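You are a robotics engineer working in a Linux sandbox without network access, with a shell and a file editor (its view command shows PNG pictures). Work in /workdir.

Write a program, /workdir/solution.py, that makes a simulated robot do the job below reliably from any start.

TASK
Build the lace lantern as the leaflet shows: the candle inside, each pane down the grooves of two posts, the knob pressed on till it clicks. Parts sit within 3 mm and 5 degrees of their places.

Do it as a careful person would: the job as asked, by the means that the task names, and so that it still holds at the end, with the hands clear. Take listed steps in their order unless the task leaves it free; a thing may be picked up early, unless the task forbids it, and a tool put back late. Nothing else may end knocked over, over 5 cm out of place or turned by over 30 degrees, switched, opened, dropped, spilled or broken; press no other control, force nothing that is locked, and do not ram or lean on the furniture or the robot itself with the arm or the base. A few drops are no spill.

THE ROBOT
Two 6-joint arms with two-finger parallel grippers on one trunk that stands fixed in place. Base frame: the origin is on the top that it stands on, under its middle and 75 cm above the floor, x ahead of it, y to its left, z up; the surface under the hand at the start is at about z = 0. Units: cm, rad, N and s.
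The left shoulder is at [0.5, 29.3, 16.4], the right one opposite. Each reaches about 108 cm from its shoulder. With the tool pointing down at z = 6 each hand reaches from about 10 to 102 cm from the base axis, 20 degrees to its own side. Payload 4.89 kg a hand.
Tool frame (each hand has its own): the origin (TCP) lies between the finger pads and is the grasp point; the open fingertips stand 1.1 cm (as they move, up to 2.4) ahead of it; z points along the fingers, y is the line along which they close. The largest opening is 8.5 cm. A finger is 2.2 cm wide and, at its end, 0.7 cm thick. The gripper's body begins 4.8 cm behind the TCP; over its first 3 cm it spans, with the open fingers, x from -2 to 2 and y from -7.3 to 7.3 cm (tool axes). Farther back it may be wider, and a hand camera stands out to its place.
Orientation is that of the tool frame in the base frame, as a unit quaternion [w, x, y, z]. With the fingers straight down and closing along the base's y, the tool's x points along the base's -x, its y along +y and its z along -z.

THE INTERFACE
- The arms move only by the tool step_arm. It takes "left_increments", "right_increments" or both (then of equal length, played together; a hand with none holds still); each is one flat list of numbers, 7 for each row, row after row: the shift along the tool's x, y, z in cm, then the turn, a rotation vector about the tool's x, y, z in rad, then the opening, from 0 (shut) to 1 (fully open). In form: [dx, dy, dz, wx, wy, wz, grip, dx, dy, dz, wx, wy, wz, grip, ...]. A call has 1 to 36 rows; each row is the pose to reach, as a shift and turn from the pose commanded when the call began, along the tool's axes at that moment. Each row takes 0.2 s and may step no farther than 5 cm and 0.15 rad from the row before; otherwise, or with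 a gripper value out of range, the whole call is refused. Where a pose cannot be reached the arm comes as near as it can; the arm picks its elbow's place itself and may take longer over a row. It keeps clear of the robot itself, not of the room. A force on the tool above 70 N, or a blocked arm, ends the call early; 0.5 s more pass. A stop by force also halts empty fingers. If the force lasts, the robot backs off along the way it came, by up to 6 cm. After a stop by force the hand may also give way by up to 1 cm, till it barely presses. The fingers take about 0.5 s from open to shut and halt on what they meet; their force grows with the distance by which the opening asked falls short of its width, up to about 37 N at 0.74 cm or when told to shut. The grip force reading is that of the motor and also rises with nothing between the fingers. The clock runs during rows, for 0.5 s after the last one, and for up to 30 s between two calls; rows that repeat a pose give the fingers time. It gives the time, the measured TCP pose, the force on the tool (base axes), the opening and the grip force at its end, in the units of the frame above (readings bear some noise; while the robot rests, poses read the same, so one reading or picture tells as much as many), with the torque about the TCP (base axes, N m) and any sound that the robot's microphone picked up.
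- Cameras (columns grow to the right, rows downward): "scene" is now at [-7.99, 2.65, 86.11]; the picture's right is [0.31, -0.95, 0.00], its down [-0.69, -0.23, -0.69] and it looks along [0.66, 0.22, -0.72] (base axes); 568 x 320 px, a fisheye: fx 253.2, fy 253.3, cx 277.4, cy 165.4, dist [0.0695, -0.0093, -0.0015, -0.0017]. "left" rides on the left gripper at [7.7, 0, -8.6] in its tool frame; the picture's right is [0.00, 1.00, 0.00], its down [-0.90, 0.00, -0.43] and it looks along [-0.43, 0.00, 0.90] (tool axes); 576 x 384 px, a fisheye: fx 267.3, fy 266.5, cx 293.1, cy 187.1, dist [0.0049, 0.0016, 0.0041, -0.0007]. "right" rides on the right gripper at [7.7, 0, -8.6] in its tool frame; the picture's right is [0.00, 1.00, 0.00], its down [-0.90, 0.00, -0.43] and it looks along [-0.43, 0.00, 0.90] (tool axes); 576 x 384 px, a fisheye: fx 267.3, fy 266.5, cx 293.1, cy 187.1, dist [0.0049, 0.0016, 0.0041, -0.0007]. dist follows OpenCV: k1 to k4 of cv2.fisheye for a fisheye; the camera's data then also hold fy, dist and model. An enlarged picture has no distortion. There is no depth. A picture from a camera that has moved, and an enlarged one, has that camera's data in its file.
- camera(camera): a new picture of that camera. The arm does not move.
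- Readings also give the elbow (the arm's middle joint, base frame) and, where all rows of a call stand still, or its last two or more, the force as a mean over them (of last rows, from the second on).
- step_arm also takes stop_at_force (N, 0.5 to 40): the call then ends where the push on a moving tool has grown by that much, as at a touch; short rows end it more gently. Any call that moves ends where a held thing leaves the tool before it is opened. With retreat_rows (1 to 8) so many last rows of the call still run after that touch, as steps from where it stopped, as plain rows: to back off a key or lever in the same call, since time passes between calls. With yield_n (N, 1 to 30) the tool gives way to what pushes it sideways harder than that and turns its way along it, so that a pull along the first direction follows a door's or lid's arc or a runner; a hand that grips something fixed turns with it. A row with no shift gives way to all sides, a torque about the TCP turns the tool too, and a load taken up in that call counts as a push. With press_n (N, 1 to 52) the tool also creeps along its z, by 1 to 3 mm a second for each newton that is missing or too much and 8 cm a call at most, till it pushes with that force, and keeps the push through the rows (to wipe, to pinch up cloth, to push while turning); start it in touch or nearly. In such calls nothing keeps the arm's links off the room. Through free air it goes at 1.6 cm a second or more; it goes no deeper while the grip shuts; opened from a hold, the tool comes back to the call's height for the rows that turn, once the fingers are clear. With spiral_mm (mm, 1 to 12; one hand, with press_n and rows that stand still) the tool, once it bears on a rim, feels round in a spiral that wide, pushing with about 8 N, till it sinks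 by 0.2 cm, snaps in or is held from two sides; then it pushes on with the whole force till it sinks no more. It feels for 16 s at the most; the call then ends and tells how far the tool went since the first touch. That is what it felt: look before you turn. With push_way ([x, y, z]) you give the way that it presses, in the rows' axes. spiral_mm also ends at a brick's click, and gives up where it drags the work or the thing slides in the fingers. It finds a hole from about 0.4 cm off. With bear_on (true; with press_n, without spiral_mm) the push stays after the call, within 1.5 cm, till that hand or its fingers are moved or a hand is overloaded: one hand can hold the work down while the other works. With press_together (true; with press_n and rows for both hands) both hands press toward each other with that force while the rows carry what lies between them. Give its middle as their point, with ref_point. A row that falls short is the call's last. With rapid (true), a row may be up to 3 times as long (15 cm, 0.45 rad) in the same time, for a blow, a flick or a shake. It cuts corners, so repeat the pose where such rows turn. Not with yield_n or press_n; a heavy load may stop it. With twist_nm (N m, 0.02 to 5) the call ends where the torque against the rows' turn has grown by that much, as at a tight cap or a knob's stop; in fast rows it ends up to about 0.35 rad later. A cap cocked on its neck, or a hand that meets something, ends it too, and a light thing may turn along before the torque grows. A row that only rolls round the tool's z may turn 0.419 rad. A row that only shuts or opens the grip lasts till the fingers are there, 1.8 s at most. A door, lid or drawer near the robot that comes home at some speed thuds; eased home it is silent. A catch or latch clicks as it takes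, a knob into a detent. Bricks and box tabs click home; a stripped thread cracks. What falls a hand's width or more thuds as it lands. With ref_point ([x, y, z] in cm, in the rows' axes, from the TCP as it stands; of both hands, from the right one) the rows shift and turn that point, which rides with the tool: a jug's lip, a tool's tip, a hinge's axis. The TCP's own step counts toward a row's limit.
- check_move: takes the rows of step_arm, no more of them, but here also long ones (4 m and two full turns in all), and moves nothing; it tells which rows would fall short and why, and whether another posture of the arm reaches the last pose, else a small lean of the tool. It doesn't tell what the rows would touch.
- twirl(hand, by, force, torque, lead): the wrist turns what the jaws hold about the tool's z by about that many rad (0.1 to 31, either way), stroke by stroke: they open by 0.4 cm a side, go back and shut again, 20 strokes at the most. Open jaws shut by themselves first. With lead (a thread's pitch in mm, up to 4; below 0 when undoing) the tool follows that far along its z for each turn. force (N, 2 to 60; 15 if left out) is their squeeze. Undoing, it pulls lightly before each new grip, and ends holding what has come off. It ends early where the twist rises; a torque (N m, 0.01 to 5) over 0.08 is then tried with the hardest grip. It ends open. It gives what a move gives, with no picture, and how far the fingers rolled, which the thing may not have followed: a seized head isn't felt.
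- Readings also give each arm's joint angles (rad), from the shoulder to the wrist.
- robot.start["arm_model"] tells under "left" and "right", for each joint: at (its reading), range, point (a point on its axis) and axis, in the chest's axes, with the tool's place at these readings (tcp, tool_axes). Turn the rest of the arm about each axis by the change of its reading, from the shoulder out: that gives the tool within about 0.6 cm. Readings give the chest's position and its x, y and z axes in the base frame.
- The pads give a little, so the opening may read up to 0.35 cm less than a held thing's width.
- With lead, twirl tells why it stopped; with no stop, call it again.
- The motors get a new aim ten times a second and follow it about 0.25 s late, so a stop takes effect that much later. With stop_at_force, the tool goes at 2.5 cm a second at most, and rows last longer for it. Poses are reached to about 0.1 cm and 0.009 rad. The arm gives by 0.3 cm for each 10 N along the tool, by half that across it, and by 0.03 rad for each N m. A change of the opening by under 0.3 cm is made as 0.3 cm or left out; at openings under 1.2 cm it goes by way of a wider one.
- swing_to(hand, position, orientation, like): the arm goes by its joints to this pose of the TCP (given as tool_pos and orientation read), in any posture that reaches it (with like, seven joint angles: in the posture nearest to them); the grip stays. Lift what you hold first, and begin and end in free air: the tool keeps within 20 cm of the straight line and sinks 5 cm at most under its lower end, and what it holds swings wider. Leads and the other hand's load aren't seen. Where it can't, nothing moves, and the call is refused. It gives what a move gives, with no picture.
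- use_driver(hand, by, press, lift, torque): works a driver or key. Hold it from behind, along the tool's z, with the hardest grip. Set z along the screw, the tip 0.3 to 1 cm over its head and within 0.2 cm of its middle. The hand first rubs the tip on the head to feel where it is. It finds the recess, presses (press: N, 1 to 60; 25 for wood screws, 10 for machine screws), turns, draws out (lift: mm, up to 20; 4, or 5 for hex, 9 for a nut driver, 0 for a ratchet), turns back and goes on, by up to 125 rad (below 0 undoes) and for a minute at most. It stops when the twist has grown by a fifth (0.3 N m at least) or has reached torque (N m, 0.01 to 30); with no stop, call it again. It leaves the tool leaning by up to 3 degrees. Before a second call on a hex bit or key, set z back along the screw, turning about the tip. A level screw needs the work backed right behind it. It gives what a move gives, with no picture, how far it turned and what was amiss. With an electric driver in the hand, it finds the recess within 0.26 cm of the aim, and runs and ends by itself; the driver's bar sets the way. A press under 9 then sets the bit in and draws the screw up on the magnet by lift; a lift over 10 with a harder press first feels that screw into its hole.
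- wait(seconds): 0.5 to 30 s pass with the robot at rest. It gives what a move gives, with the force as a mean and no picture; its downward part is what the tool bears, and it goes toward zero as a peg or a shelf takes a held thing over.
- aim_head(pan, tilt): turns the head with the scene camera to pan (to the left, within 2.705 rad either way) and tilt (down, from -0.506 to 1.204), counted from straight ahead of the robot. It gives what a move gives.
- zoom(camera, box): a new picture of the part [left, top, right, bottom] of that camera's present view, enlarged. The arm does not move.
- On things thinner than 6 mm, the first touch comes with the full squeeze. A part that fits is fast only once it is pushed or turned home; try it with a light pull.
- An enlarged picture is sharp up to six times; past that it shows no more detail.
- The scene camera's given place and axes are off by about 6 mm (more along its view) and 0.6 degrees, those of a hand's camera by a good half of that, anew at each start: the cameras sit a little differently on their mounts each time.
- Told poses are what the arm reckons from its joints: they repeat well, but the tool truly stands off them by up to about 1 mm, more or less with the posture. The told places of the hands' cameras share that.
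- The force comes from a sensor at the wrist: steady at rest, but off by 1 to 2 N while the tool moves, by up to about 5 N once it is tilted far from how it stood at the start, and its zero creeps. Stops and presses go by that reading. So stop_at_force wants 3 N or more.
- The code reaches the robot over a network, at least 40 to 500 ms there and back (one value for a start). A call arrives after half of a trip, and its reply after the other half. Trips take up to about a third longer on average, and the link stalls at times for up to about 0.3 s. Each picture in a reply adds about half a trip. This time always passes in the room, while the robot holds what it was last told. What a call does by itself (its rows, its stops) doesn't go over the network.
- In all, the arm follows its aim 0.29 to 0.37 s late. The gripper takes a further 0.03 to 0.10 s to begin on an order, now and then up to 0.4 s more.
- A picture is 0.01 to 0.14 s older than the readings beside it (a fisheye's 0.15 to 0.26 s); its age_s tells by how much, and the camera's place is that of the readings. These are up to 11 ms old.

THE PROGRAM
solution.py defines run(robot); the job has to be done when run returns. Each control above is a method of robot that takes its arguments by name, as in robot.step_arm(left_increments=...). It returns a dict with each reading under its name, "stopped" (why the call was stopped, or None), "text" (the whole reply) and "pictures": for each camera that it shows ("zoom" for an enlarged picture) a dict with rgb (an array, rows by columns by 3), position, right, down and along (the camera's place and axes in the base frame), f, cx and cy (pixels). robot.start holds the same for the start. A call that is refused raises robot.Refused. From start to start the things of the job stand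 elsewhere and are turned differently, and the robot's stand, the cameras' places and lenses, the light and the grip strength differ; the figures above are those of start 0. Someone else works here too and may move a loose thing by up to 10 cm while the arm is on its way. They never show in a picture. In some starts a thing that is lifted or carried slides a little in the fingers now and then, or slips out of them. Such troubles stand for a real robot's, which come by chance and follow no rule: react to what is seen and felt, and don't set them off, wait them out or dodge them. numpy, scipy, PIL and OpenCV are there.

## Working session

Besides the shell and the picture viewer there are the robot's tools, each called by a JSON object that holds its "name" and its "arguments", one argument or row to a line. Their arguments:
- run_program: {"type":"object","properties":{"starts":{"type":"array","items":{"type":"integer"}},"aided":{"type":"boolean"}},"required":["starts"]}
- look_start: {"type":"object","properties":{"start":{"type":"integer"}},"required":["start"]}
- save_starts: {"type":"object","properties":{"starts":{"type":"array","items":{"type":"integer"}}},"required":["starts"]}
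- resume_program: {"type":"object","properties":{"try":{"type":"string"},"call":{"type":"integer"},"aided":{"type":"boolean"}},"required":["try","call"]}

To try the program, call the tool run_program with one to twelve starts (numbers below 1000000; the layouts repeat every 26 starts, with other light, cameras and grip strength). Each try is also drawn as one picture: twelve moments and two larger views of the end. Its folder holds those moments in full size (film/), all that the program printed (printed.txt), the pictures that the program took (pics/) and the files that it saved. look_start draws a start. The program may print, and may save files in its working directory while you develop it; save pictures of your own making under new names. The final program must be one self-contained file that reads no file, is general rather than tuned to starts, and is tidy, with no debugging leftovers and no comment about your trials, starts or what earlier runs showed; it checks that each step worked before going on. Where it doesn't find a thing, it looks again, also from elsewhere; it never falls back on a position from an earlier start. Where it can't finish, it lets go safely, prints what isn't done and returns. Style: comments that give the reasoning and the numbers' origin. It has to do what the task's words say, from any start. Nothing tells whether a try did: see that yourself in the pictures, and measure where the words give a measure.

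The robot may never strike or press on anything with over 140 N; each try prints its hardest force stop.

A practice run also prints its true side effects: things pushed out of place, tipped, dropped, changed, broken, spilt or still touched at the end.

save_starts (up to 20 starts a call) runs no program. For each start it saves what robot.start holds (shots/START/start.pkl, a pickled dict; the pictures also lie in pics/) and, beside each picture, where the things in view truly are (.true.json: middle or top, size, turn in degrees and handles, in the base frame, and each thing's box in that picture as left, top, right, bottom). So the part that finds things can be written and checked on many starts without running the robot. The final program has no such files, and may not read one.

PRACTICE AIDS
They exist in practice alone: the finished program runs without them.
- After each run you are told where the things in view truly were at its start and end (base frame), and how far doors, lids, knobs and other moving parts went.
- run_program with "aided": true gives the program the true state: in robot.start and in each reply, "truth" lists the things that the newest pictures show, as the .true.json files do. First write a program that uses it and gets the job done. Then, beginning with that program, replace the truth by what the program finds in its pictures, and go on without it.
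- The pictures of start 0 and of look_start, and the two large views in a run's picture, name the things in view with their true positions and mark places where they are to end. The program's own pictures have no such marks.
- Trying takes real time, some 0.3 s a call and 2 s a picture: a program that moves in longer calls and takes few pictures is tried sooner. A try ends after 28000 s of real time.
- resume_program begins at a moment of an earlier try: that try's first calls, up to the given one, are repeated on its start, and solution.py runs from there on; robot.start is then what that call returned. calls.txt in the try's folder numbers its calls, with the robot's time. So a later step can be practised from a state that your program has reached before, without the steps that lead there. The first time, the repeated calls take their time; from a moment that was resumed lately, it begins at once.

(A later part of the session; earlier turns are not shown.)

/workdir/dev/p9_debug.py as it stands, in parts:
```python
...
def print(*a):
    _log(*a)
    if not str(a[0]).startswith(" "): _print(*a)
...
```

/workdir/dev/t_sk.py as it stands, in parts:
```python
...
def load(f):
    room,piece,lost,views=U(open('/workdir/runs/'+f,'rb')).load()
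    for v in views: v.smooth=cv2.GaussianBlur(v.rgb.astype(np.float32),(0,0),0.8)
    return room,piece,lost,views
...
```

```bash
cd /workdir; head -5 runs/041_start189/calls.txt; grep -c . runs/041_start189/calls.txt; for s in 178 179 180 181 182 183 184 185 186 187 188 189; do echo $s; grep -i "slip\|left the\|thud\|click\|drop" runs/041_start$s/calls.txt | cut -c1-200; done
```

```text
1 0.1 s zoom
2 0.3 s zoom
3 0.5 s zoom
4 0.6 s zoom
5 0.8 s zoom
383
178
179
180
181
182
183
184
185
186
187
188
189
```

```bash
cd /workdir; sed -n 2140,2380p solution.py
```

```text
        for spot in itertools.islice(spots, 80):
            plan = self.plan(arms, [piece], [Seat(None, level(*spot, yaw_of(piece.T)) @ T, 1.5) for T in turns(12)])
            if plan:
                return plan
        return None


# --------------------------------------------------------------------------
# The job
# --------------------------------------------------------------------------

# Where a part lands on the rim of its seat, the next tries are this far aside: a socket takes it from 0.15 cm off.
NUDGES = [(0, 0), (0, 0), (0.13, 0.13), (-0.13, -0.13), (0.13, -0.13), (-0.13, 0.13),
          (0.3, 0), (-0.3, 0), (0, 0.3), (0, -0.3)]


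class Job:
    def __init__(self, robot):
        self.room = Room(robot)
        self.planner = Planner(self.room)

    # ---- looking closely

    def inspect(self, arm, group, reach):
        """Measures a thing at rest, or one stored part, with a hand's camera. If it has gone, finds it anew."""
        room, piece = self.room, group[0]
        view = arm.camera.enlarge(points_of(group), reach + 0.5)
        tumbled = not piece.holder and not piece.stands()
        if piece.holder:
            fit = locate_stored(piece, view, room.others(group))
        elif tumbled:
            fit = locate_tumbled(piece, [view], room.others(group), 0.12)
        else:
            fit = locate_standing(group, view, reach, room.others(group))
            room.lay_flat(group)
        if fit < 0.4:
            if tumbled:
                piece.astray = True
            else:
                room.refind(room.group(piece), arm.camera)
            raise Trouble(f"the {piece.kind.name} isn't where it was")
        return view

    def face(self, post, view):
        """Turns a post's pose by the quarters that bring its grooves where the picture shows them."""
        first, fits = post.T, []
        for T in turns(4):
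            post.T = first @ T
            fit = locate([post], view, post.T, (0.1, 0.1, 0, 0, 0, 0), self.room.others([post]), (0, 0, 0, 0, 0, 0.03))
            fits.append((fit, post.T, post.place @ T if post.holder else None))
        _, post.T, post.place = best_of(fits)

    def sight(self, plan, reach):
        """Measures the part in the hand and its holder in one picture, so that the camera's errors cancel."""
        room, arm, piece, holder = self.room, plan.arm, plan.piece, plan.seat.holder
        group = room.group(holder) if holder else []
        view = arm.camera.enlarge(points_of(group + [piece]), 1.5)
        fit = locate_held(piece, view, arm.T @ raised(arm.grasp.reach), group)
        sunk = (Piece(piece.kind, arm.T @ arm.first_hold).middle() - piece.middle())[2]
        # Caught by its rim alone, a pane also rolls about the fingertips, which can't be measured edge on.
        if piece.kind is PANE and (sunk > 3 or fit < 0.45) and not arm.regripped:
            self.regrip(arm)
            raise Trouble("the pane had slid too far in the fingers")
        if fit < 0.3:
            piece.T = arm.T @ arm.hold
            raise Trouble(f"the {piece.kind.name} doesn't show in the hand")
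        # Nothing pushes a part up into the hand, so a fit that says so has caught on other edges.
        if sunk < -0.8:
            piece.T = arm.T @ arm.hold
        arm.hold = inverse(arm.T) @ piece.T
        # Sunk in the fingers, it only leaves the hand higher up; turned or moved aside, it needs a new plan.
        aside = (inverse(arm.hold) - arm.grasp.T)[:2, 3]
        if np.linalg.norm(aside) > 1 or np.linalg.norm(turn_of(arm.hold @ arm.grasp.T)) > 0.15:
            raise Trouble(f"the {piece.kind.name} has turned in the fingers")
        shown = exposure(group, view, screens_of(room.others(group))) if holder else 0
        if shown > 0.6:
            before = holder.T
            fit = follow_up(group, view, holder.T, [(reach, reach, 0, 0, 0, reach / 20)], room.others(group),
                            (0.1, 0.1, 0, 0, 0, 0.005))
            # Moved along one of its sides, the base still matches two of its edges, which is worth nearly 0.4.
            if fit < 0.42:
                move_together(group, before @ inverse(holder.T))
                # Just over the seat, the part and its shadow cover too much for a poor fit to mean anything.
                if shown > 0.9 and reach > 0.5:
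                    room.refind(group, arm.camera)
                    raise Trouble(f"the {holder.kind.name} isn't where it was")

    def outlook(self, plan):
        """A tool pose over the seat, or some way aside where the load would hide the holder from the camera."""
        room, arm = self.room, plan.arm
        T = self.over(plan, plan.seat.hover + ABOVE)
        for aside in (0, 3, -5, 6, -9) if plan.seat.holder else ():
            candidate = shifted(T, aside * unit(T[:3, 0] * (1, 1, 0)))
            lens = arm.camera.lens(candidate)
            lens.screens = Piece(plan.piece.kind, candidate @ arm.hold).solids()
            if exposure(room.group(plan.seat.holder), lens, []) > 0.9 and (
                    not aside or room.clearance(arm).rating([candidate])[1] is not None):
                return candidate
        return T

    def confirm(self, arm, piece, least):
        """Whether a part shows, with a fit over `least`, within 3 mm and 5 degrees of where it is entered."""
        room, group = self.room, self.room.group(piece)
        view = arm.camera.enlarge(points_of(group), 1.0)
        if piece.holder:
            follow_up(group, view, group[0].T, [(0.4, 0.4, 0, 0, 0, 0.02)], room.others(group),
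                      (0.2, 0.2, 0, 0, 0, 0.01))
        meant, play = piece.T, (0.15, 0.15, 0.15, 0.03, 0.03, 0.05 if piece.kind.period else 0)
        fit = follow_up([piece], view, pose(piece.middle()), [(0.2, 0.2, 0, 0, 0, 0)], room.others([piece]), play)
        there, piece.T = piece.lies_at(meant), meant
        # From straight above, the rim of the cup's empty seat has much the same outline as the cup.
        return fit > least and there and (piece.kind is not CUP or coloured([piece], view, room.others([piece])) > 0.2)

    # ---- handling

    @staticmethod
    def over(plan, height, aside=(0, 0)):
        """The tool pose that holds the part so high over its seat."""
        return shifted(plan.seat.pose(), (*aside, height)) @ inverse(plan.arm.hold)

    def fetch(self, plan, replan):
        """Takes up a part. `replan` chooses the grasp again once the part has been seen from near by."""
        room, arm, step = self.room, plan.arm, plan.step
        room.make_way(arm.partner, plan.path)
        arm.opening = step.opening
        room.travel(arm, plan.piece.T @ plan.grasp.T @ raised(-plan.grasp.back - FAR))
        group = room.group(plan.piece)
        view = self.inspect(arm, group, 3.0 if group[0].kind is RACK else 2.0)
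        for post in (piece for piece in group if piece.kind is POST):
            self.face(post, view)
        plan = replan()
        if plan is None:
            raise Trouble(f"the {step.kind.name} needs another plan")
        piece, grasp = plan.piece, plan.grasp
        room.make_way(arm.partner, plan.path)
        room.travel(arm, piece.T @ grasp.T @ raised(-grasp.back))
        self.inspect(arm, [piece], 0.6)

        T = piece.T @ grasp.T
        arm.go(T @ raised(1 - grasp.back))
        if arm.feel(T, 8, 0.5):
            arm.go(T @ raised(-grasp.back))
            raise Trouble(f"the fingers met something on their way to the {step.kind.name}")
        arm.grip(0.0)
        # The pads give by up to 0.35 cm.
        if not step.width - min(0.45, 0.7 * step.width) < arm.width < step.width + 0.3:
            arm.grip(step.opening)
            arm.go(T @ raised(-grasp.back))
            raise Trouble(f"the fingers missed the {step.kind.name}")
        arm.load, arm.grasp, arm.held_width, arm.regripped = piece, copy.copy(grasp), arm.width, False
        arm.hold = arm.first_hold = inverse(grasp.T)
        way = piece.T[:3, 2] if piece.holder else UP
        piece.holder = None
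        arm.go(shifted(arm.aim, step.rise * way), 0.8)
        return plan

    def regrip(self, arm):
        """Takes a full hold of a pane again. It is stood on the table, where it rights itself, and the
        fingers, just open, slide down over it."""
        pane, proper, arm.regripped = arm.load, arm.first_hold, True
        arm.hold = proper @ raised(-3.8)        # as low as it can hang
        pane.T = arm.T @ arm.hold
        plan = self.planner.to_table(pane, [arm], self.planner.bare_spots(pane))
        if plan is None:
            return
        self.room.make_way(arm.partner, plan.path)
        self.room.travel(arm, self.over(plan, 2.5))
        arm.hold = proper
        # Pushing with 12 N, the hand springs down by 0.4 cm as the grip eases, which keeps the rim between the pads.
        arm.feel(self.over(plan, -0.5), 12, 0.3)
        arm.opening = 1.4
        if all(arm.feel(self.over(plan, 0), 8, 0.3) for _ in range(3)):
            arm.hold = inverse(arm.T) @ shifted(pane.T, -pane.T[2, 3] * UP)
        arm.grip(0.0)
        view = arm.camera.enlarge(pane.points(), 2.5)
        locate_edge_on(pane, view, pane.T, [ladder(2.5, 0.05), [0], [0]], (0.02, 0, 0), 0)
        arm.hold = arm.first_hold = inverse(arm.T) @ pane.T
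        arm.go(shifted(arm.aim, 3 * UP), 0.8)

    def lower(self, plan, aside, strict):
        """Feels a part down into its seat. Returns whether it has come to a stop in its guide;
        if `strict`, that also has to be at the expected height."""
        arm, piece, hover = plan.arm, plan.piece, plan.seat.hover

        def proud():
            return piece.T[2, 3] - plan.seat.pose()[2, 3]

        arm.go(self.over(plan, hover - 0.3, aside), 0.5)
        # A long way down the grooves may go faster between its entry and its end.
        stages = [(hover - 2.5, 6, 0.2), (2.0, 8, 0.45)] if hover > 5 else []
        for height, force, pace in stages + [(-0.8, 6, 0.2)]:
            if arm.feel(self.over(plan, height, aside), force, pace):
                break
        else:
            arm.go(self.over(plan, hover, aside), 0.5)
            raise Trouble(f"nothing bears the {piece.kind.name} where it should stand")
        if not plan.seat.holder:
            return True
        if proud() > min(plan.step.entered, hover - 1.2):
            return False
        if piece.kind is KNOB:
            # Push fits want up to 30 N, and at that the arm gives by 0.9 cm.
            arm.heard = ""
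            arm.feel(self.over(plan, -1.3, aside), 32, 0.08)
            return "snap" in arm.heard or "click" in arm.heard
        if proud() > 0.2:
            arm.feel(self.over(plan, -0.5, aside), 8, 0.15)
        return not strict or proud() < 0.25

    def release(self, arm):
        step, arm.load = STEP_OF[arm.load.kind], None
        arm.grip(step.opening)
        arm.go(arm.aim @ raised(-arm.grasp.back - 1), 1.2)

    def deliver(self, plan):
        """Brings the part in the hand to its seat and lets it go there."""
        room, arm, piece, seat = self.room, plan.arm, plan.piece, plan.seat
        room.make_way(arm.partner, plan.path)
        room.travel(arm, self.outlook(plan))
        self.sight(plan, 1.0)
        if arm.feel(self.over(plan, seat.hover), 10, 0.5):
            arm.go(shifted(arm.aim, 2 * UP))
            raise Trouble(f"the {piece.kind.name} met something above its seat")
        arm.go(self.over(plan, seat.hover))
        for attempt, aside in enumerate(NUDGES):
            self.sight(plan, 0.3)
            # A part that stops a little high may have sunk in the fingers on its way, which the next look shows.
            # If it does so again, its height is measured wrongly, and the look after letting go has to tell.
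            if self.lower(plan, aside, strict=attempt == 0):
                break
            arm.go(self.over(plan, seat.hover, aside), 0.5)
        else:
            raise Trouble(f"the {piece.kind.name} doesn't go home")
        self.release(arm)
        piece.T, piece.holder, piece.place = seat.pose(), seat.holder, seat.place
        # The knob's click has told more than a picture could.
        if not (piece.kind is KNOB and seat.holder or self.confirm(arm, piece, 0.35)):
            piece.astray = True
            raise Trouble(f"the {piece.kind.name} doesn't show in its place")

    def carry_out(self, plan, replan):
```

```bash
cd /workdir; cat > dev/sheet.py <<'EOF'
import sys, glob, numpy as np, cv2
d, lo, hi, cols, size = sys.argv[1], int(sys.argv[2]), int(sys.argv[3]), int(sys.argv[4]), int(sys.argv[5])
ims = []
for p in sorted(glob.glob(f'/workdir/runs/{d}/pics/*.png')):
    n = int(p.split('/')[-1][:3])
    if lo <= n <= hi and ('zoom' in p or len(sys.argv) > 6):
        im = cv2.resize(cv2.imread(p), (size, size), interpolation=cv2.INTER_AREA)
        cv2.putText(im, p.split('/')[-1][:-4], (4, 16), 0, 0.5, (255, 0, 0), 2)
        ims.append(im)
while len(ims) % cols: ims.append(np.zeros((size, size, 3), np.uint8))
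cv2.imwrite('/workdir/dev/sheet.png', np.vstack([np.hstack(ims[i:i + cols]) for i in range(0, len(ims), cols)]))
print(len(ims))
EOF
python3 dev/sheet.py 041_start189 190 420 11 170
```

```text
55
```

View /workdir/dev/sheet.png

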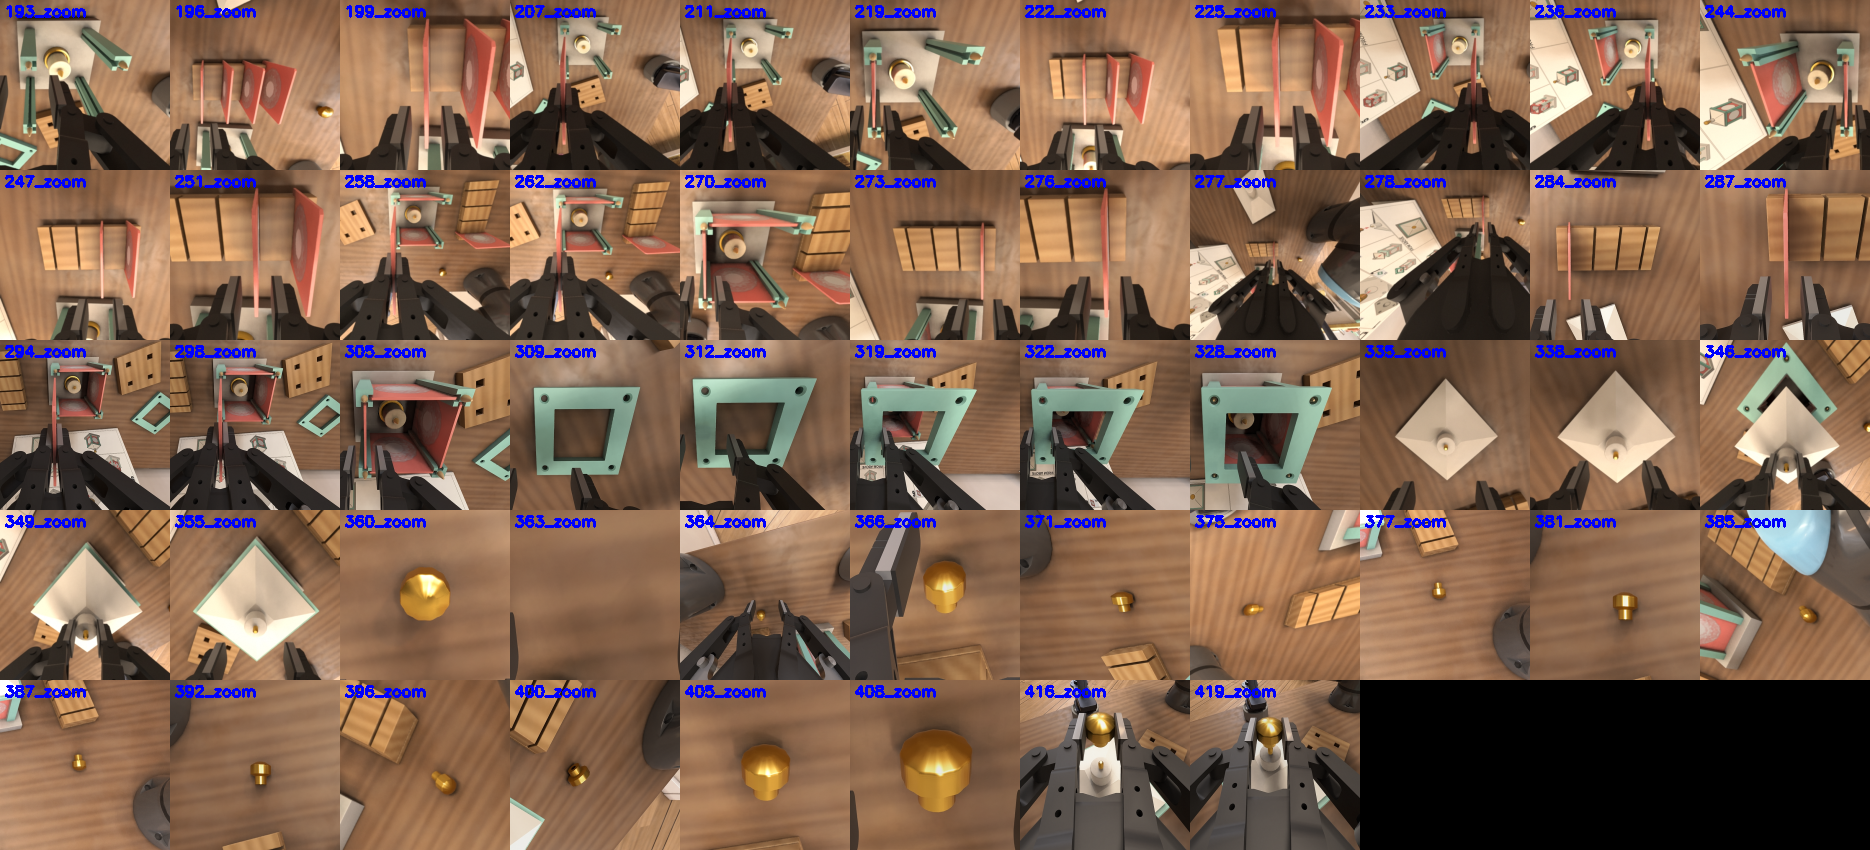

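```bash
cd /workdir; python3 - <<'EOF'
import json, numpy as np, cv2
d='runs/041_start189/pics/'
rays=[]
for n in (360,363,364,366,371,375,377,381,385,387,392,396,400,405,408):
    c=json.load(open(f'{d}{n}_zoom.json'))
    im=cv2.imread(f'{d}{n}_zoom.png').astype(float)
    b,g,r=im[...,0],im[...,1],im[...,2]
    m=(b<0.45*g)&(g>50)
    k,lab,st,cen=cv2.connectedComponentsWithStats(m.astype(np.uint8))
    if k<2: print(n,'none',np.round(c['position'],1)); continue
    i=1+st[1:,4].argmax(); u,v=cen[i]
    ray=np.array(c['along'])+(u-c['cx'])/c['f']*np.array(c['right'])+(v-c['cy'])/c['f']*np.array(c['down'])
    p=np.array(c['position']); 
    print(n,np.round(p,1),np.round(ray/np.linalg.norm(ray),2),st[i,4],np.round(p+ray*(1.5-p[2])/ray[2],1))
EOF
python3 dev/sheet.py 041_start189 360 408 5 360; sed -n 325,383p runs/041_start189/calls.txt | tr '\n' ';'
```

```text
360 [  1.1 -22.4  22.7] [ 0.36 -0.01 -0.93] 20054 [  9.3 -22.6   1.5]
363 none [  1.  -22.4  15.7]
364 [  1.  -22.4  15.7] [ 0.73 -0.11 -0.68] 540 [ 16.4 -24.7   1.5]
366 [  1.  -22.4  15.7] [ 0.72 -0.1  -0.68] 16549 [ 16.1 -24.6   1.5]
371 [ 1.7 11.2 42.3] [ 0.26 -0.63 -0.73] 2881 [ 16.3 -24.4   1.5]
375 [-25.6  -6.7  52.7] [ 0.6  -0.26 -0.75] 1717 [ 15.5 -24.1   1.5]
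377 [-9.4  0.  83.9] [ 0.28 -0.28 -0.92] 1353 [ 15.5 -24.7   1.5]
381 [ 20.9 -10.   49.4] [-0.09 -0.29 -0.95] 4503 [ 16.2 -24.6   1.5]
385 [-27.4 -47.4  44.7] [ 0.67  0.36 -0.65] 2033 [ 16.6 -23.9   1.5]
387 [-9.4  0.  83.9] [ 0.28 -0.28 -0.92] 1390 [ 15.5 -24.7   1.5]
392 [ 20.9 -10.   61.4] [-0.08 -0.24 -0.97] 3079 [ 16.1 -24.6   1.5]
396 [-15.8 -23.2  43.8] [ 0.61 -0.02 -0.79] 3919 [ 16.5 -24.1   1.5]
400 [44.7 -1.7 42.9] [-0.52 -0.41 -0.75] 1532 [ 15.6 -24.4   1.5]
405 [  0.5 -24.4  18. ] [ 0.69 -0.01 -0.73] 21429 [ 16.1 -24.7   1.5]
408 [  5.2 -24.4  13.6] [ 0.67 -0.02 -0.74] 46284 [ 16.2 -24.7   1.5]
15
325 479.3 s camera;326 479.8 s check_move;327 484.8 s step_arm;328 484.9 s camera;329 485.2 s zoom;330 485.7 s check_move;331 490.3 s step_arm;332 490.4 s camera;333 490.7 s zoom;334 491.0 s camera;335 491.3 s zoom;336 491.7 s check_move;337 494.3 s step_arm;338 494.4 s camera;339 494.7 s zoom;340 495.1 s check_move;341 500.0 s step_arm;342 500.1 s camera;343 500.5 s zoom;344 500.7 s camera;345 501.0 s zoom;346 501.2 s check_move;347 503.0 s step_arm;348 503.9 s step_arm;349 504.0 s camera;350 504.6 s zoom;351 504.9 s check_move;352 507.3 s step_arm;353 507.4 s camera;354 507.9 s zoom;355 510.7 s check_move;356 515.2 s step_arm;357 515.3 s camera;358 515.8 s zoom;359 518.5 s check_move;360 520.2 s step_arm;361 520.3 s check_move;362 524.9 s step_arm;363 525.0 s zoom;364 525.3 s check_move;365 526.9 s step_arm;366 527.0 s zoom;367 528.2 s step_arm;368 530.3 s step_arm;369 531.7 s step_arm;370 533.5 s step_arm;371 533.6 s check_move;372 540.2 s step_arm;373 540.3 s zoom;374 542.4 s step_arm;375 543.6 s step_arm;376 543.7 s zoom;377 545.0 s step_arm;378 547.7 s step_arm;379 552.7 s step_arm;380 554.7 s step_arm;381 556.7 s step_arm;382 556.8 s check_move;383 558.6 s step_arm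;
```

View /workdir/dev/sheet.png

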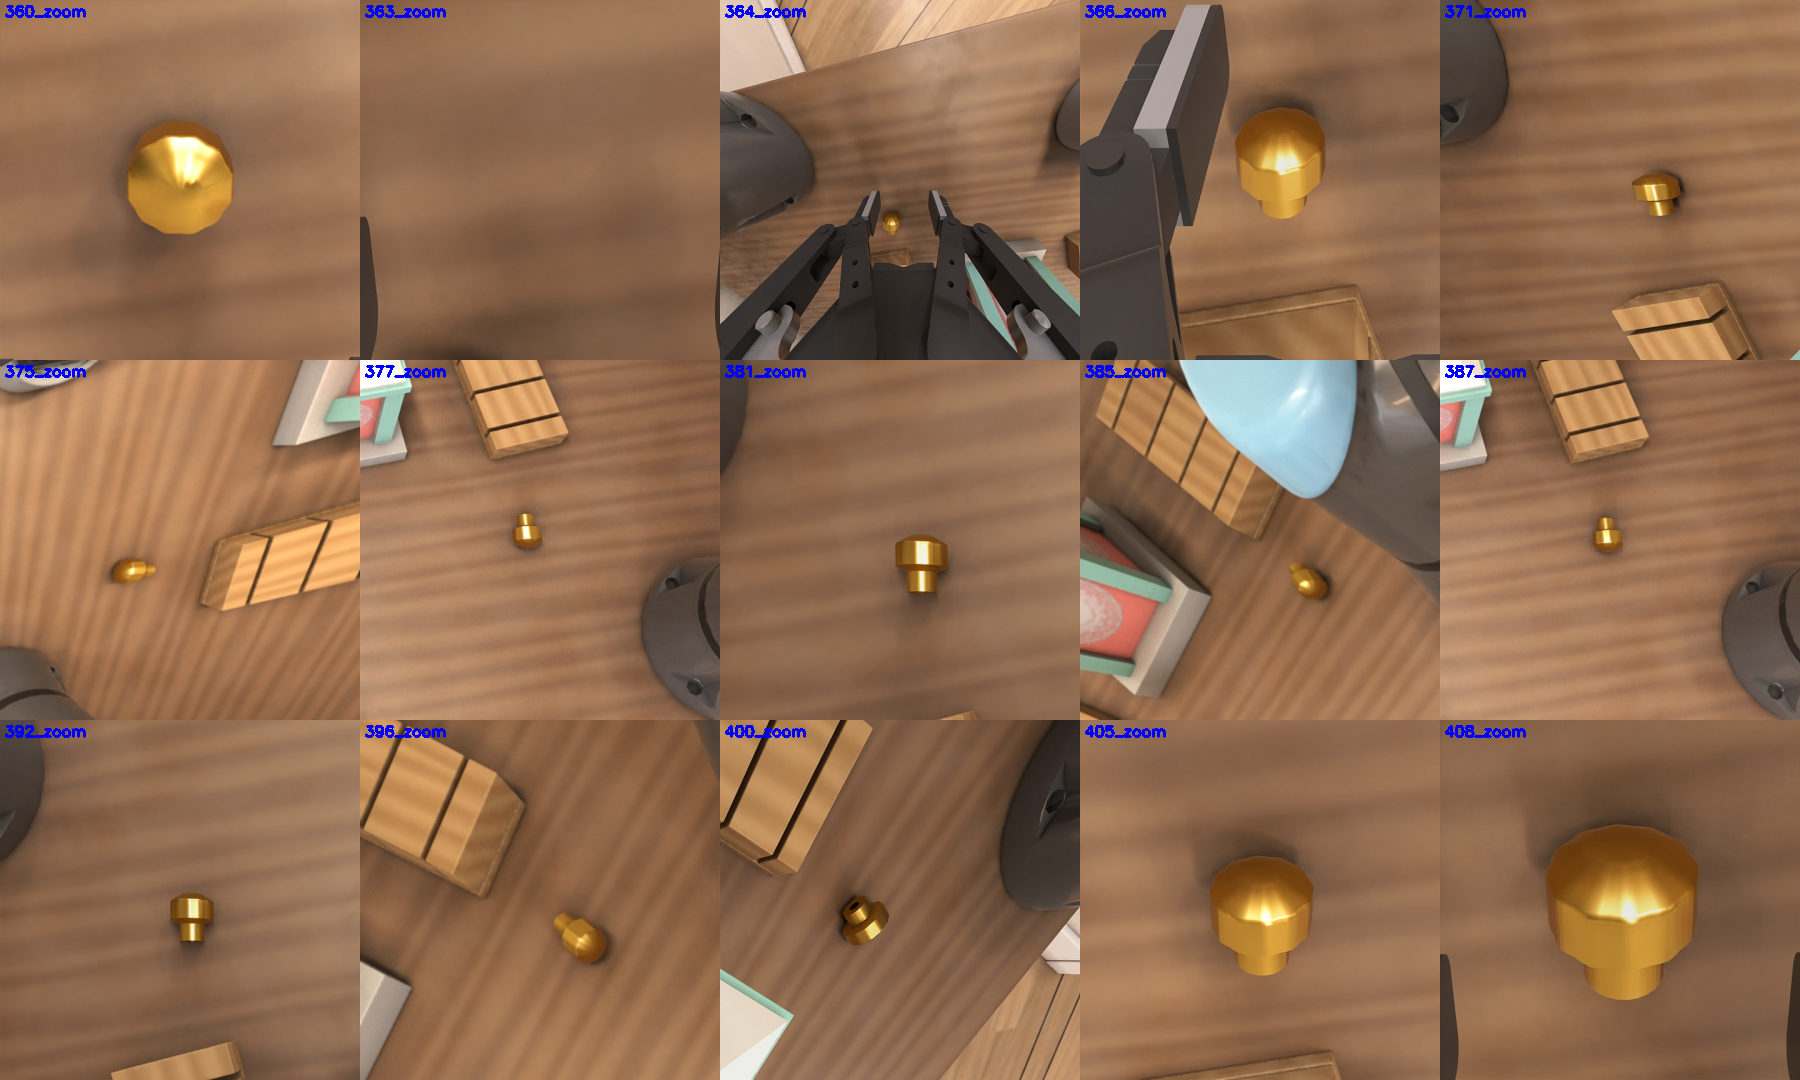

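```bash
cd /workdir; sed -n 1560,1885p solution.py
```

```text
        def place(x):
            for view in views:
                view.remount(pose(x[:3], x[3:]))
            return [T, T]

        x = np.r_[self.mount[:3, 3], turn_of(self.mount)]
        for spread in (4, 2, 1):
            place(x)
            matches = [Match(view, PADS.shape, T, 2 * spread + 2) for view in views]
            x = settle(matches, place, x, [0.5] * 3 + [0.01] * 3, spread)
        # A fit that leaves most of the fingers' edges unexplained is worse than the told place.
        fit = min(match.misfit(T, 2.0)[1].mean() for match in matches)
        self.mount = pose(x[:3], x[3:]) if fit > 0.3 else np.eye(4)


# --------------------------------------------------------------------------
# The room: what stands where, how to find it, and how to get about
# --------------------------------------------------------------------------

class Room:
    """`pieces` holds what has been found, and `missing` the groups of pieces that haven't."""

    def __init__(self, robot):
        self.robot = robot
        self.arms = [Arm(robot, "left"), Arm(robot, "right")]
        for arm, partner in zip(self.arms, self.arms[::-1]):
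            arm.partner, arm.camera = partner, Camera(robot, arm.name, self.arms, arm)
        self.head = Camera(robot, "scene", self.arms)
        self.pieces = []
        # Large things come first: once found, they rule out false hunches for the small ones.
        self.missing = [stock(kind) for kind in (LEAFLET, BASE, FRAME, RACK, BOARD, ROOF, CANDLE, CUP, KNOB)]
        self.wood = np.zeros(TABLE.shape[:2], np.float32)       # for each cell, the votes that it is bare table
        self.seen = np.zeros(TABLE.shape[:2], bool)
        self.corner = None      # where the walls meet
        self.unsure = []        # groups seen only in part or by the head's camera, which errs by up to 2 cm
        self.doubted = []       # where a thing was thought to be, and wasn't
        self.ghost = []         # the boxes of the thing being looked for: it may be there after all
        self.chance = np.random.default_rng(0)

    def all(self, kind):
        return [piece for piece in self.pieces if piece.kind is kind]

    def others(self, pieces):
        return [piece for piece in self.pieces if piece not in pieces]

    def group(self, piece):
        """What moves along if the piece is moved: its holder, and then the parts in that."""
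        holder = piece.holder or piece
        return [holder] + [other for other in self.pieces if other.holder is holder]

    def middle(self):
        """The middle of all that has been found, or at first a spot before the robot."""
        return np.mean([piece.T[:2, 3] for piece in self.pieces] or [(30, 0)], 0)

    def area(self, points=TABLE):
        """Which points lie over the table and within the arms' reach. It ends at the walls and just behind the arms."""
        local, roots = (carry(inverse(self.corner), p) for p in (points, [arm.linkage.root for arm in self.arms]))
        inside = (local[..., 0] < 0) & (local[..., 1] > 0) & (local[..., 0] > roots[:, 0].min() - 8)
        return inside & (np.linalg.norm(points - (20, 0, 0), axis=-1) < 72)

    # ---- looking for things

    def survey(self):
        """Calibrates the hands' cameras and takes a first look with the head's."""
        for arm in self.arms:
            arm.camera.calibrate()
        # This tilt takes in the table from the arms' feet to the top of the leaflet.
        self.robot.aim_head(pan=0.0, tilt=1.1)
        self.scan(self.head)

    def scan(self, camera):
        """Looks for all that is missing in one wide picture, and checks each hunch in an enlarged one."""
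        view = camera.picture()
        for group in list(self.unsure) if camera.arm else ():
            if self.in_plain_view(group, view):
                self.forget(group)
                if not self.try_at(group, camera, 5 if group[0].kind is RACK else 2.5):
                    self.doubted.append(group[0].T[:2, 3])
                    self.seen[:] = False
        free = uncovered(view, self.pieces)
        wood = (2 * view.colour("wood") - 1).astype(np.float32) * free
        self.wood += sample(wood, view.project(TABLE)) * (TABLE[..., 0] > 0)
        self.corner = table_corner(self.wood)
        for group in list(self.missing):
            for T in hunches(group, view, free, self.area()):
                move_together(group, T @ inverse(group[0].T))
                # Colour alone may be a slot off on a rack or board, and some way off on the leaflet.
                if self.try_at(group, camera, 5 if group[0].kind in (RACK, BOARD, LEAFLET) else 2):
                    free = uncovered(view, self.pieces)
                    break
        self.mark_seen(view)

    def in_plain_view(self, group, view):
        """Whether a view shows enough of a group, and steeply enough, to tell where it stands."""
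        points, needed = points_of(group), 0.5 if group[0].kind is LEAFLET else 0.8
        shown = view.shows(points, screens_of(self.others(group))).mean()
        return shown > needed and unit(view.eye - points.mean(0))[2] > 0.55

    def mark_seen(self, view):
        """A cell counts as seen when a thing on it, some 4 cm across, would have shown."""
        self.seen |= cv2.erode(sample(uncovered(view, self.all(LEAFLET)), view.project(TABLE)), np.ones((9, 9))) > 0.5

    def try_at(self, group, camera, reach):
        """Whether a missing group lies within `reach` cm of its poses; if so, it is entered where it is."""
        # The head's camera may be told 2 cm off along its view, which makes the wide leaflet seem 1 cm off in size.
        lift = 2.0 if group[0].kind is LEAFLET and not camera.arm else 0.0
        for _ in range(2):
            hunch, view = group[0].T, camera.enlarge(points_of(group), reach + 0.5)
            fit = locate_standing(group, view, reach, self.pieces, lift)
            # At the rim of the search, a better fit may lie just beyond it.
            if fit < 0.35 or np.linalg.norm((group[0].T - hunch)[:3, 3]) < 0.7 * reach:
                break
            self.lay_flat(group)
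        # The edges have to agree; colour, which a glint can spoil, makes up for a middling fit. More is asked of
        # the cup, whose plain rings also suit other round things, and of a place where a close look has failed.
        doubted = any(np.linalg.norm(group[0].T[:2, 3] - spot) < 3 for spot in self.doubted)
        least = 0.54 if group[0].kind is CUP or doubted and group[0].kind is not KNOB else 0.45
        if fit < least or fit < 0.58 and fit + 0.4 * coloured(group, view, self.pieces) < 0.68:
            return False
        self.lay_flat(group)
        if not (camera.arm and self.in_plain_view(group, view)):
            self.unsure.append(group)
        self.enter(group)
        return True

    def enter(self, group):
        self.pieces, self.ghost = self.pieces + group, []
        self.missing.remove(group)

    def search(self, spot=None):
        """Looks from new places with the hands' cameras until everything has been seen well, first of all
        near `spot`. What no such look takes in is left to the close look before it is handled."""
        views = []
        for look in range(16):
            # A loose part that shows nowhere upright may have been tipped over, and is left to `seek`.
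            for group in list(self.missing) if look > (13 if spot is None else 3) else ():
                if group[0].kind in STEP_OF:
                    group[0].T, group[0].astray = level(*(self.middle() if spot is None else spot), 0), True
                    self.enter(group)
            if not self.missing and (not self.unsure or look > 7):
                break
            if look in (6, 11):
                self.seen[:] = False        # a glint may have disguised it: look at everything from other sides
            with contextlib.suppress(Trouble):
                camera = self.new_vantage(spot, views[-2:])
                self.scan(camera)
                views.append(camera.wide.eye)
            if self.missing and look % 2:
                self.scan(self.head)
        self.unsure = []
        if self.missing:
            raise Stuck("can't find the " + " or the ".join(group[0].kind.name for group in self.missing))

    def new_vantage(self, spot, earlier):
        """Moves a hand's camera to where it shows much of what is unsure and of the table not yet seen."""
        cells = TABLE[::6, ::6][(self.area() & ~self.seen & bool(self.missing or not self.unsure))[::6, ::6]]
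        middle = self.middle() if spot is None else spot
        worth = np.exp(-np.linalg.norm(cells[:, :2] - middle, axis=1) / (20 if spot is None else 8))
        worth *= 3 / max(worth.sum(), 1e-9)
        corners = [list(itertools.product(*zip(p.min(0), p.max(0)))) for p in map(points_of, self.unsure)]
        targets = np.vstack([cells, *corners])

        def gain(lens):
            shown = lens.overlooks(targets, screens_of(self.all(LEAFLET)))
            return worth @ shown[:len(cells)] + np.sum(shown[len(cells):].reshape(-1, 8).mean(1) ** 4)

        return self.move_to_look(gain, earlier)

    def move_to_look(self, gain, earlier):
        """Moves a hand's camera to where `gain` rates its view well, if possible away from the `earlier`
        places. Returns that camera."""
        # The shoulders sweep low enough to hit posts and panes, so they hardly turn till those are found.
        turn = 1.3 if self.all(BOARD) and self.all(RACK) else 0.02
        options = []
        for arm in self.arms:
            clearance, home = self.clearance(arm), arm.q
            allowed = np.minimum(clearance.spare(home), 0)
            for _ in range(150):
                lean, dip, swivel = self.chance.uniform((-0.7, -0.5, 1.1), (0.6, 0.5, 2.0))
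                elbow = self.chance.uniform(1.1, 1.9) - lean
                q = np.array([home[0] + self.chance.uniform(-turn, turn), lean, elbow, lean + elbow - dip, swivel,
                              self.chance.uniform(-2.8, 2.8)])
                (T,), _ = arm.linkage.chain(q)
                # Above the leaflet's height the hand is also clear of what isn't known yet.
                if T[2, 3] < 31 or arm.linkage.leeway(q) < 0 or np.any(clearance.spare(q) < allowed - 0.1):
                    continue
                lens = arm.camera.lens(T)
                balls, radii = arm.linkage.spheres(q, hand_spheres(arm.width)[2:])
                apart = np.r_[:sum(LINK_SPHERES[:4]), sum(LINK_SPHERES):len(radii)]
                lens.screens = [Balls(balls[0, apart], radii[apart] + 1), arm.partner.screens()]
                fresh = min([np.linalg.norm((lens.eye - eye)[:2]) / 30 for eye in earlier] + [1])
                options.append((fresh * gain(lens) / (1 + 0.08 * np.abs(q - home).sum()), arm, clearance, q))
        for _, arm, clearance, q in sorted(options, key=lambda option: -option[0])[:25]:
            legs = clearance.route(arm.q, q, 10)
            if legs:
                with contextlib.suppress(Trouble):
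                    arm.follow(legs)
                    return arm.camera
        raise Trouble("no arm can move to look")

    def refind(self, group, camera):
        """Finds pieces that aren't where they were thought to be, beginning with the camera at hand."""
        self.doubted.append(group[0].T[:2, 3])
        self.forget(group)
        self.seen[:] = False
        if not self.try_at(group, camera, 11):      # things may be moved by up to 10 cm
            self.scan(camera)
        if self.missing:
            self.scan(self.head)
        self.search(self.doubted[-1])

    def forget(self, group):
        self.pieces, self.ghost = self.others(group), [b for piece in group for b in piece.blocks()]
        self.unsure = [other for other in self.unsure if other[0] is not group[0]]
        self.missing.append(group)

    def seek(self, piece, camera):
        """Finds a part that may have fallen and lie any way up: by its colour, then by its edges from two
        sides. The first look is with `camera`, where that is. Returns the camera that had the last look."""
        kind, others, origin = piece.kind, self.others([piece]), piece.middle()[:2]
        heights, hunch, checks, eyes, close, wrong = relief(others), None, 0, [], [], []

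        def guesses(views, spot, radius):
            def allowed(points):
                near, *false = (np.linalg.norm(points[:, :2] - place, axis=1) for place in (spot, *wrong))
                return np.all([self.area(points), near < radius, *(gap > 4 for gap in false)], axis=0)

            looks = [(view, unexplained(view, kind, others, self.area)) for view in views]
            return [Piece(kind, T) for T in tumbled_hunches(kind, looks, heights, spot, allowed, self.chance)]

        def gain(lens):
            return lens.overlooks(hunch.points(), screens_of(others)).mean() ** 2 * lens.pixels_per_cm(hunch.middle())

        for look in range(18):
            self.seen &= look % 5 > 0
            if look:
                camera = self.move_to_look(gain, eyes[-2:]) if hunch else self.new_vantage(origin, eyes[-2:])
            view = camera.picture()
            eyes.append(view.eye)
            # It is sought ever farther from where it fell; while a hunch is being checked, only near that.
            found = guesses([view], hunch.middle()[:2], 8) if hunch else guesses([view], origin, 30 + 5 * look)
            hunch = found[0] if found else hunch
            if not hunch:
                self.mark_seen(view)
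                continue
            close.append(camera.enlarge(hunch.points(), 3))
            close = [view for view in close if view.shows(hunch.points()).mean() > 0.6][-2:]
            better = guesses(close, hunch.middle()[:2], 8) if len(close) > 1 else []
            fit, T = likeliest(better, close, others, self.chance) if better else (0, None)
            # A middling fit may be the part in a wrong pose, so it only counts after further looks.
            checks += 1
            if fit > (0.5 if checks < 3 else 0.42):
                # A round part is given the spin at which its y is level, so that the fingers can close along it.
                piece.T = T if kind.period else T @ level(0, 0, 0, np.arctan2(T[2, 1], T[2, 0]))
                return camera
            if checks > 3:
                wrong.append(hunch.middle()[:2])
                hunch, checks, close = None, 0, []
        raise Stuck(f"can't find the {kind.name} again")

    # ---- getting about

    def obstacles(self, arm, without=(), partner=True):
        """The boxes that an arm has to keep off: table, walls, mast, the pieces, and the other arm."""
        walls = [block((0, -50, -5), (50, 250, 150), self.corner), block((-250, -50, -5), (50, 0, 150), self.corner)]
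        blocks = [block((-100, -150, -10), (150, 150, 0)), *walls, *MAST, arm.linkage.feet[1], *self.ghost]
        blocks += [b for piece in self.pieces if piece not in without and piece is not arm.load for b in piece.blocks()]
        return blocks + (arm.partner.linkage.blocks(arm.partner.q) if partner else [])

    def clearance(self, arm, extra=()):
        """For travel as things stand."""
        load = carry(arm.hold, arm.load.kind.points) if arm.load else np.zeros((0, 3))
        widths = [arm.width] if arm.load else [arm.width, arm.opening]
        return Clearance(arm.linkage, self.obstacles(arm) + list(extra), widths, TRAVEL_MARGIN, load)

    def route(self, arm, goal, insist):
        """An arm's way to a posture, or None. If it may `insist`, the other arm is first moved off that way."""
        clearance = self.clearance(arm)
        legs = clearance.route(arm.q, goal, 150 if insist else 60)
        if legs is None and insist:
            clearance.boxes = Boxes(self.obstacles(arm, partner=False))
            legs = clearance.route(arm.q, goal)
            if legs:
                self.make_way(arm.partner, np.vstack(legs), insist=False)
        return legs

    def travel(self, arm, T):
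        goal = arm.linkage.joints(T)
        legs = None if goal is None else self.route(arm, goal[0], True)
        if legs is None:
            raise Trouble(f"the {arm.name} arm has no clear way")
        arm.follow(legs)

    def make_way(self, arm, path, extra=(), insist=True):
        """Moves an idle arm off the joint rows `path` that its partner is to take, and off the boxes `extra`."""
        middles, radii = arm.partner.linkage.spheres(path[::1 + len(path) // 150], hand_spheres(FULL_OPENING))

        def gap(q):
            return (Boxes(arm.linkage.blocks(q)).distances(middles).min(axis=(0, 2)) - radii).min()

        parked = self.clearance(arm, extra)
        if gap(arm.q) > 4 and not (extra and parked.spare(arm.q)[..., -1 - len(extra):-1].min() < 0):
            return
        parked.boxes, options = Boxes(self.obstacles(arm, partner=False) + list(extra)), []
        for heading, lean, bend in itertools.product(np.arange(-1.6, 2.85, 0.2), (-0.75, -0.45, -0.1, 0.25),
                                                     (1.2, 1.5, 1.8)):
            for roll in (arm.q[5], 0.0):
                q = np.array([heading, lean, bend - lean, bend, np.pi / 2, roll])
                if arm.linkage.chain(q)[0][0, 2, 3] > 29 and arm.linkage.leeway(q) > 0 and parked.spare(q).min() > 0:
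                    if gap(q) > 2:
                        options.append((4 * max(9 - gap(q), 0) + np.abs(q - arm.q) @ (3, 2, 2, 0, 0, 0.5), q))
                    break
        postures, now = [q for _, q in sorted(options, key=lambda option: option[0])], self.clearance(arm)
        # Where the arms bar each other's ways, the other one has to step aside first.
        tries = [(q, False) for q in postures if now.spare(q).min() > 0][:30]
        tries += [(q, True) for q in postures[:6]] if insist else []
        for q, firmly in tries:
            with contextlib.suppress(Trouble):
                legs = self.route(arm, q, firmly)
                if legs:
                    return arm.follow(legs)
        raise Trouble(f"the {arm.name} arm can't make way")

    @staticmethod
    def lay_flat(pieces):
        """Sets a group back onto the table top, which a fit in one picture lets it leave a little."""
```

```bash
cd /workdir; python3 dev/sheet.py 041_start182 285 313 6 300; cp dev/sheet.png dev/s1.png; python3 dev/sheet.py 041_start183 290 345 6 300; cp dev/sheet.png dev/s2.png; python3 dev/sheet.py 041_start181 50 125 6 300; python3 -c "
import cv2,numpy as np
cv2.imwrite('dev/sheet.png',np.vstack([cv2.imread('dev/'+n+'.png') for n in ('s1','s2','sheet')]))"
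```

```text
6
18
18
```

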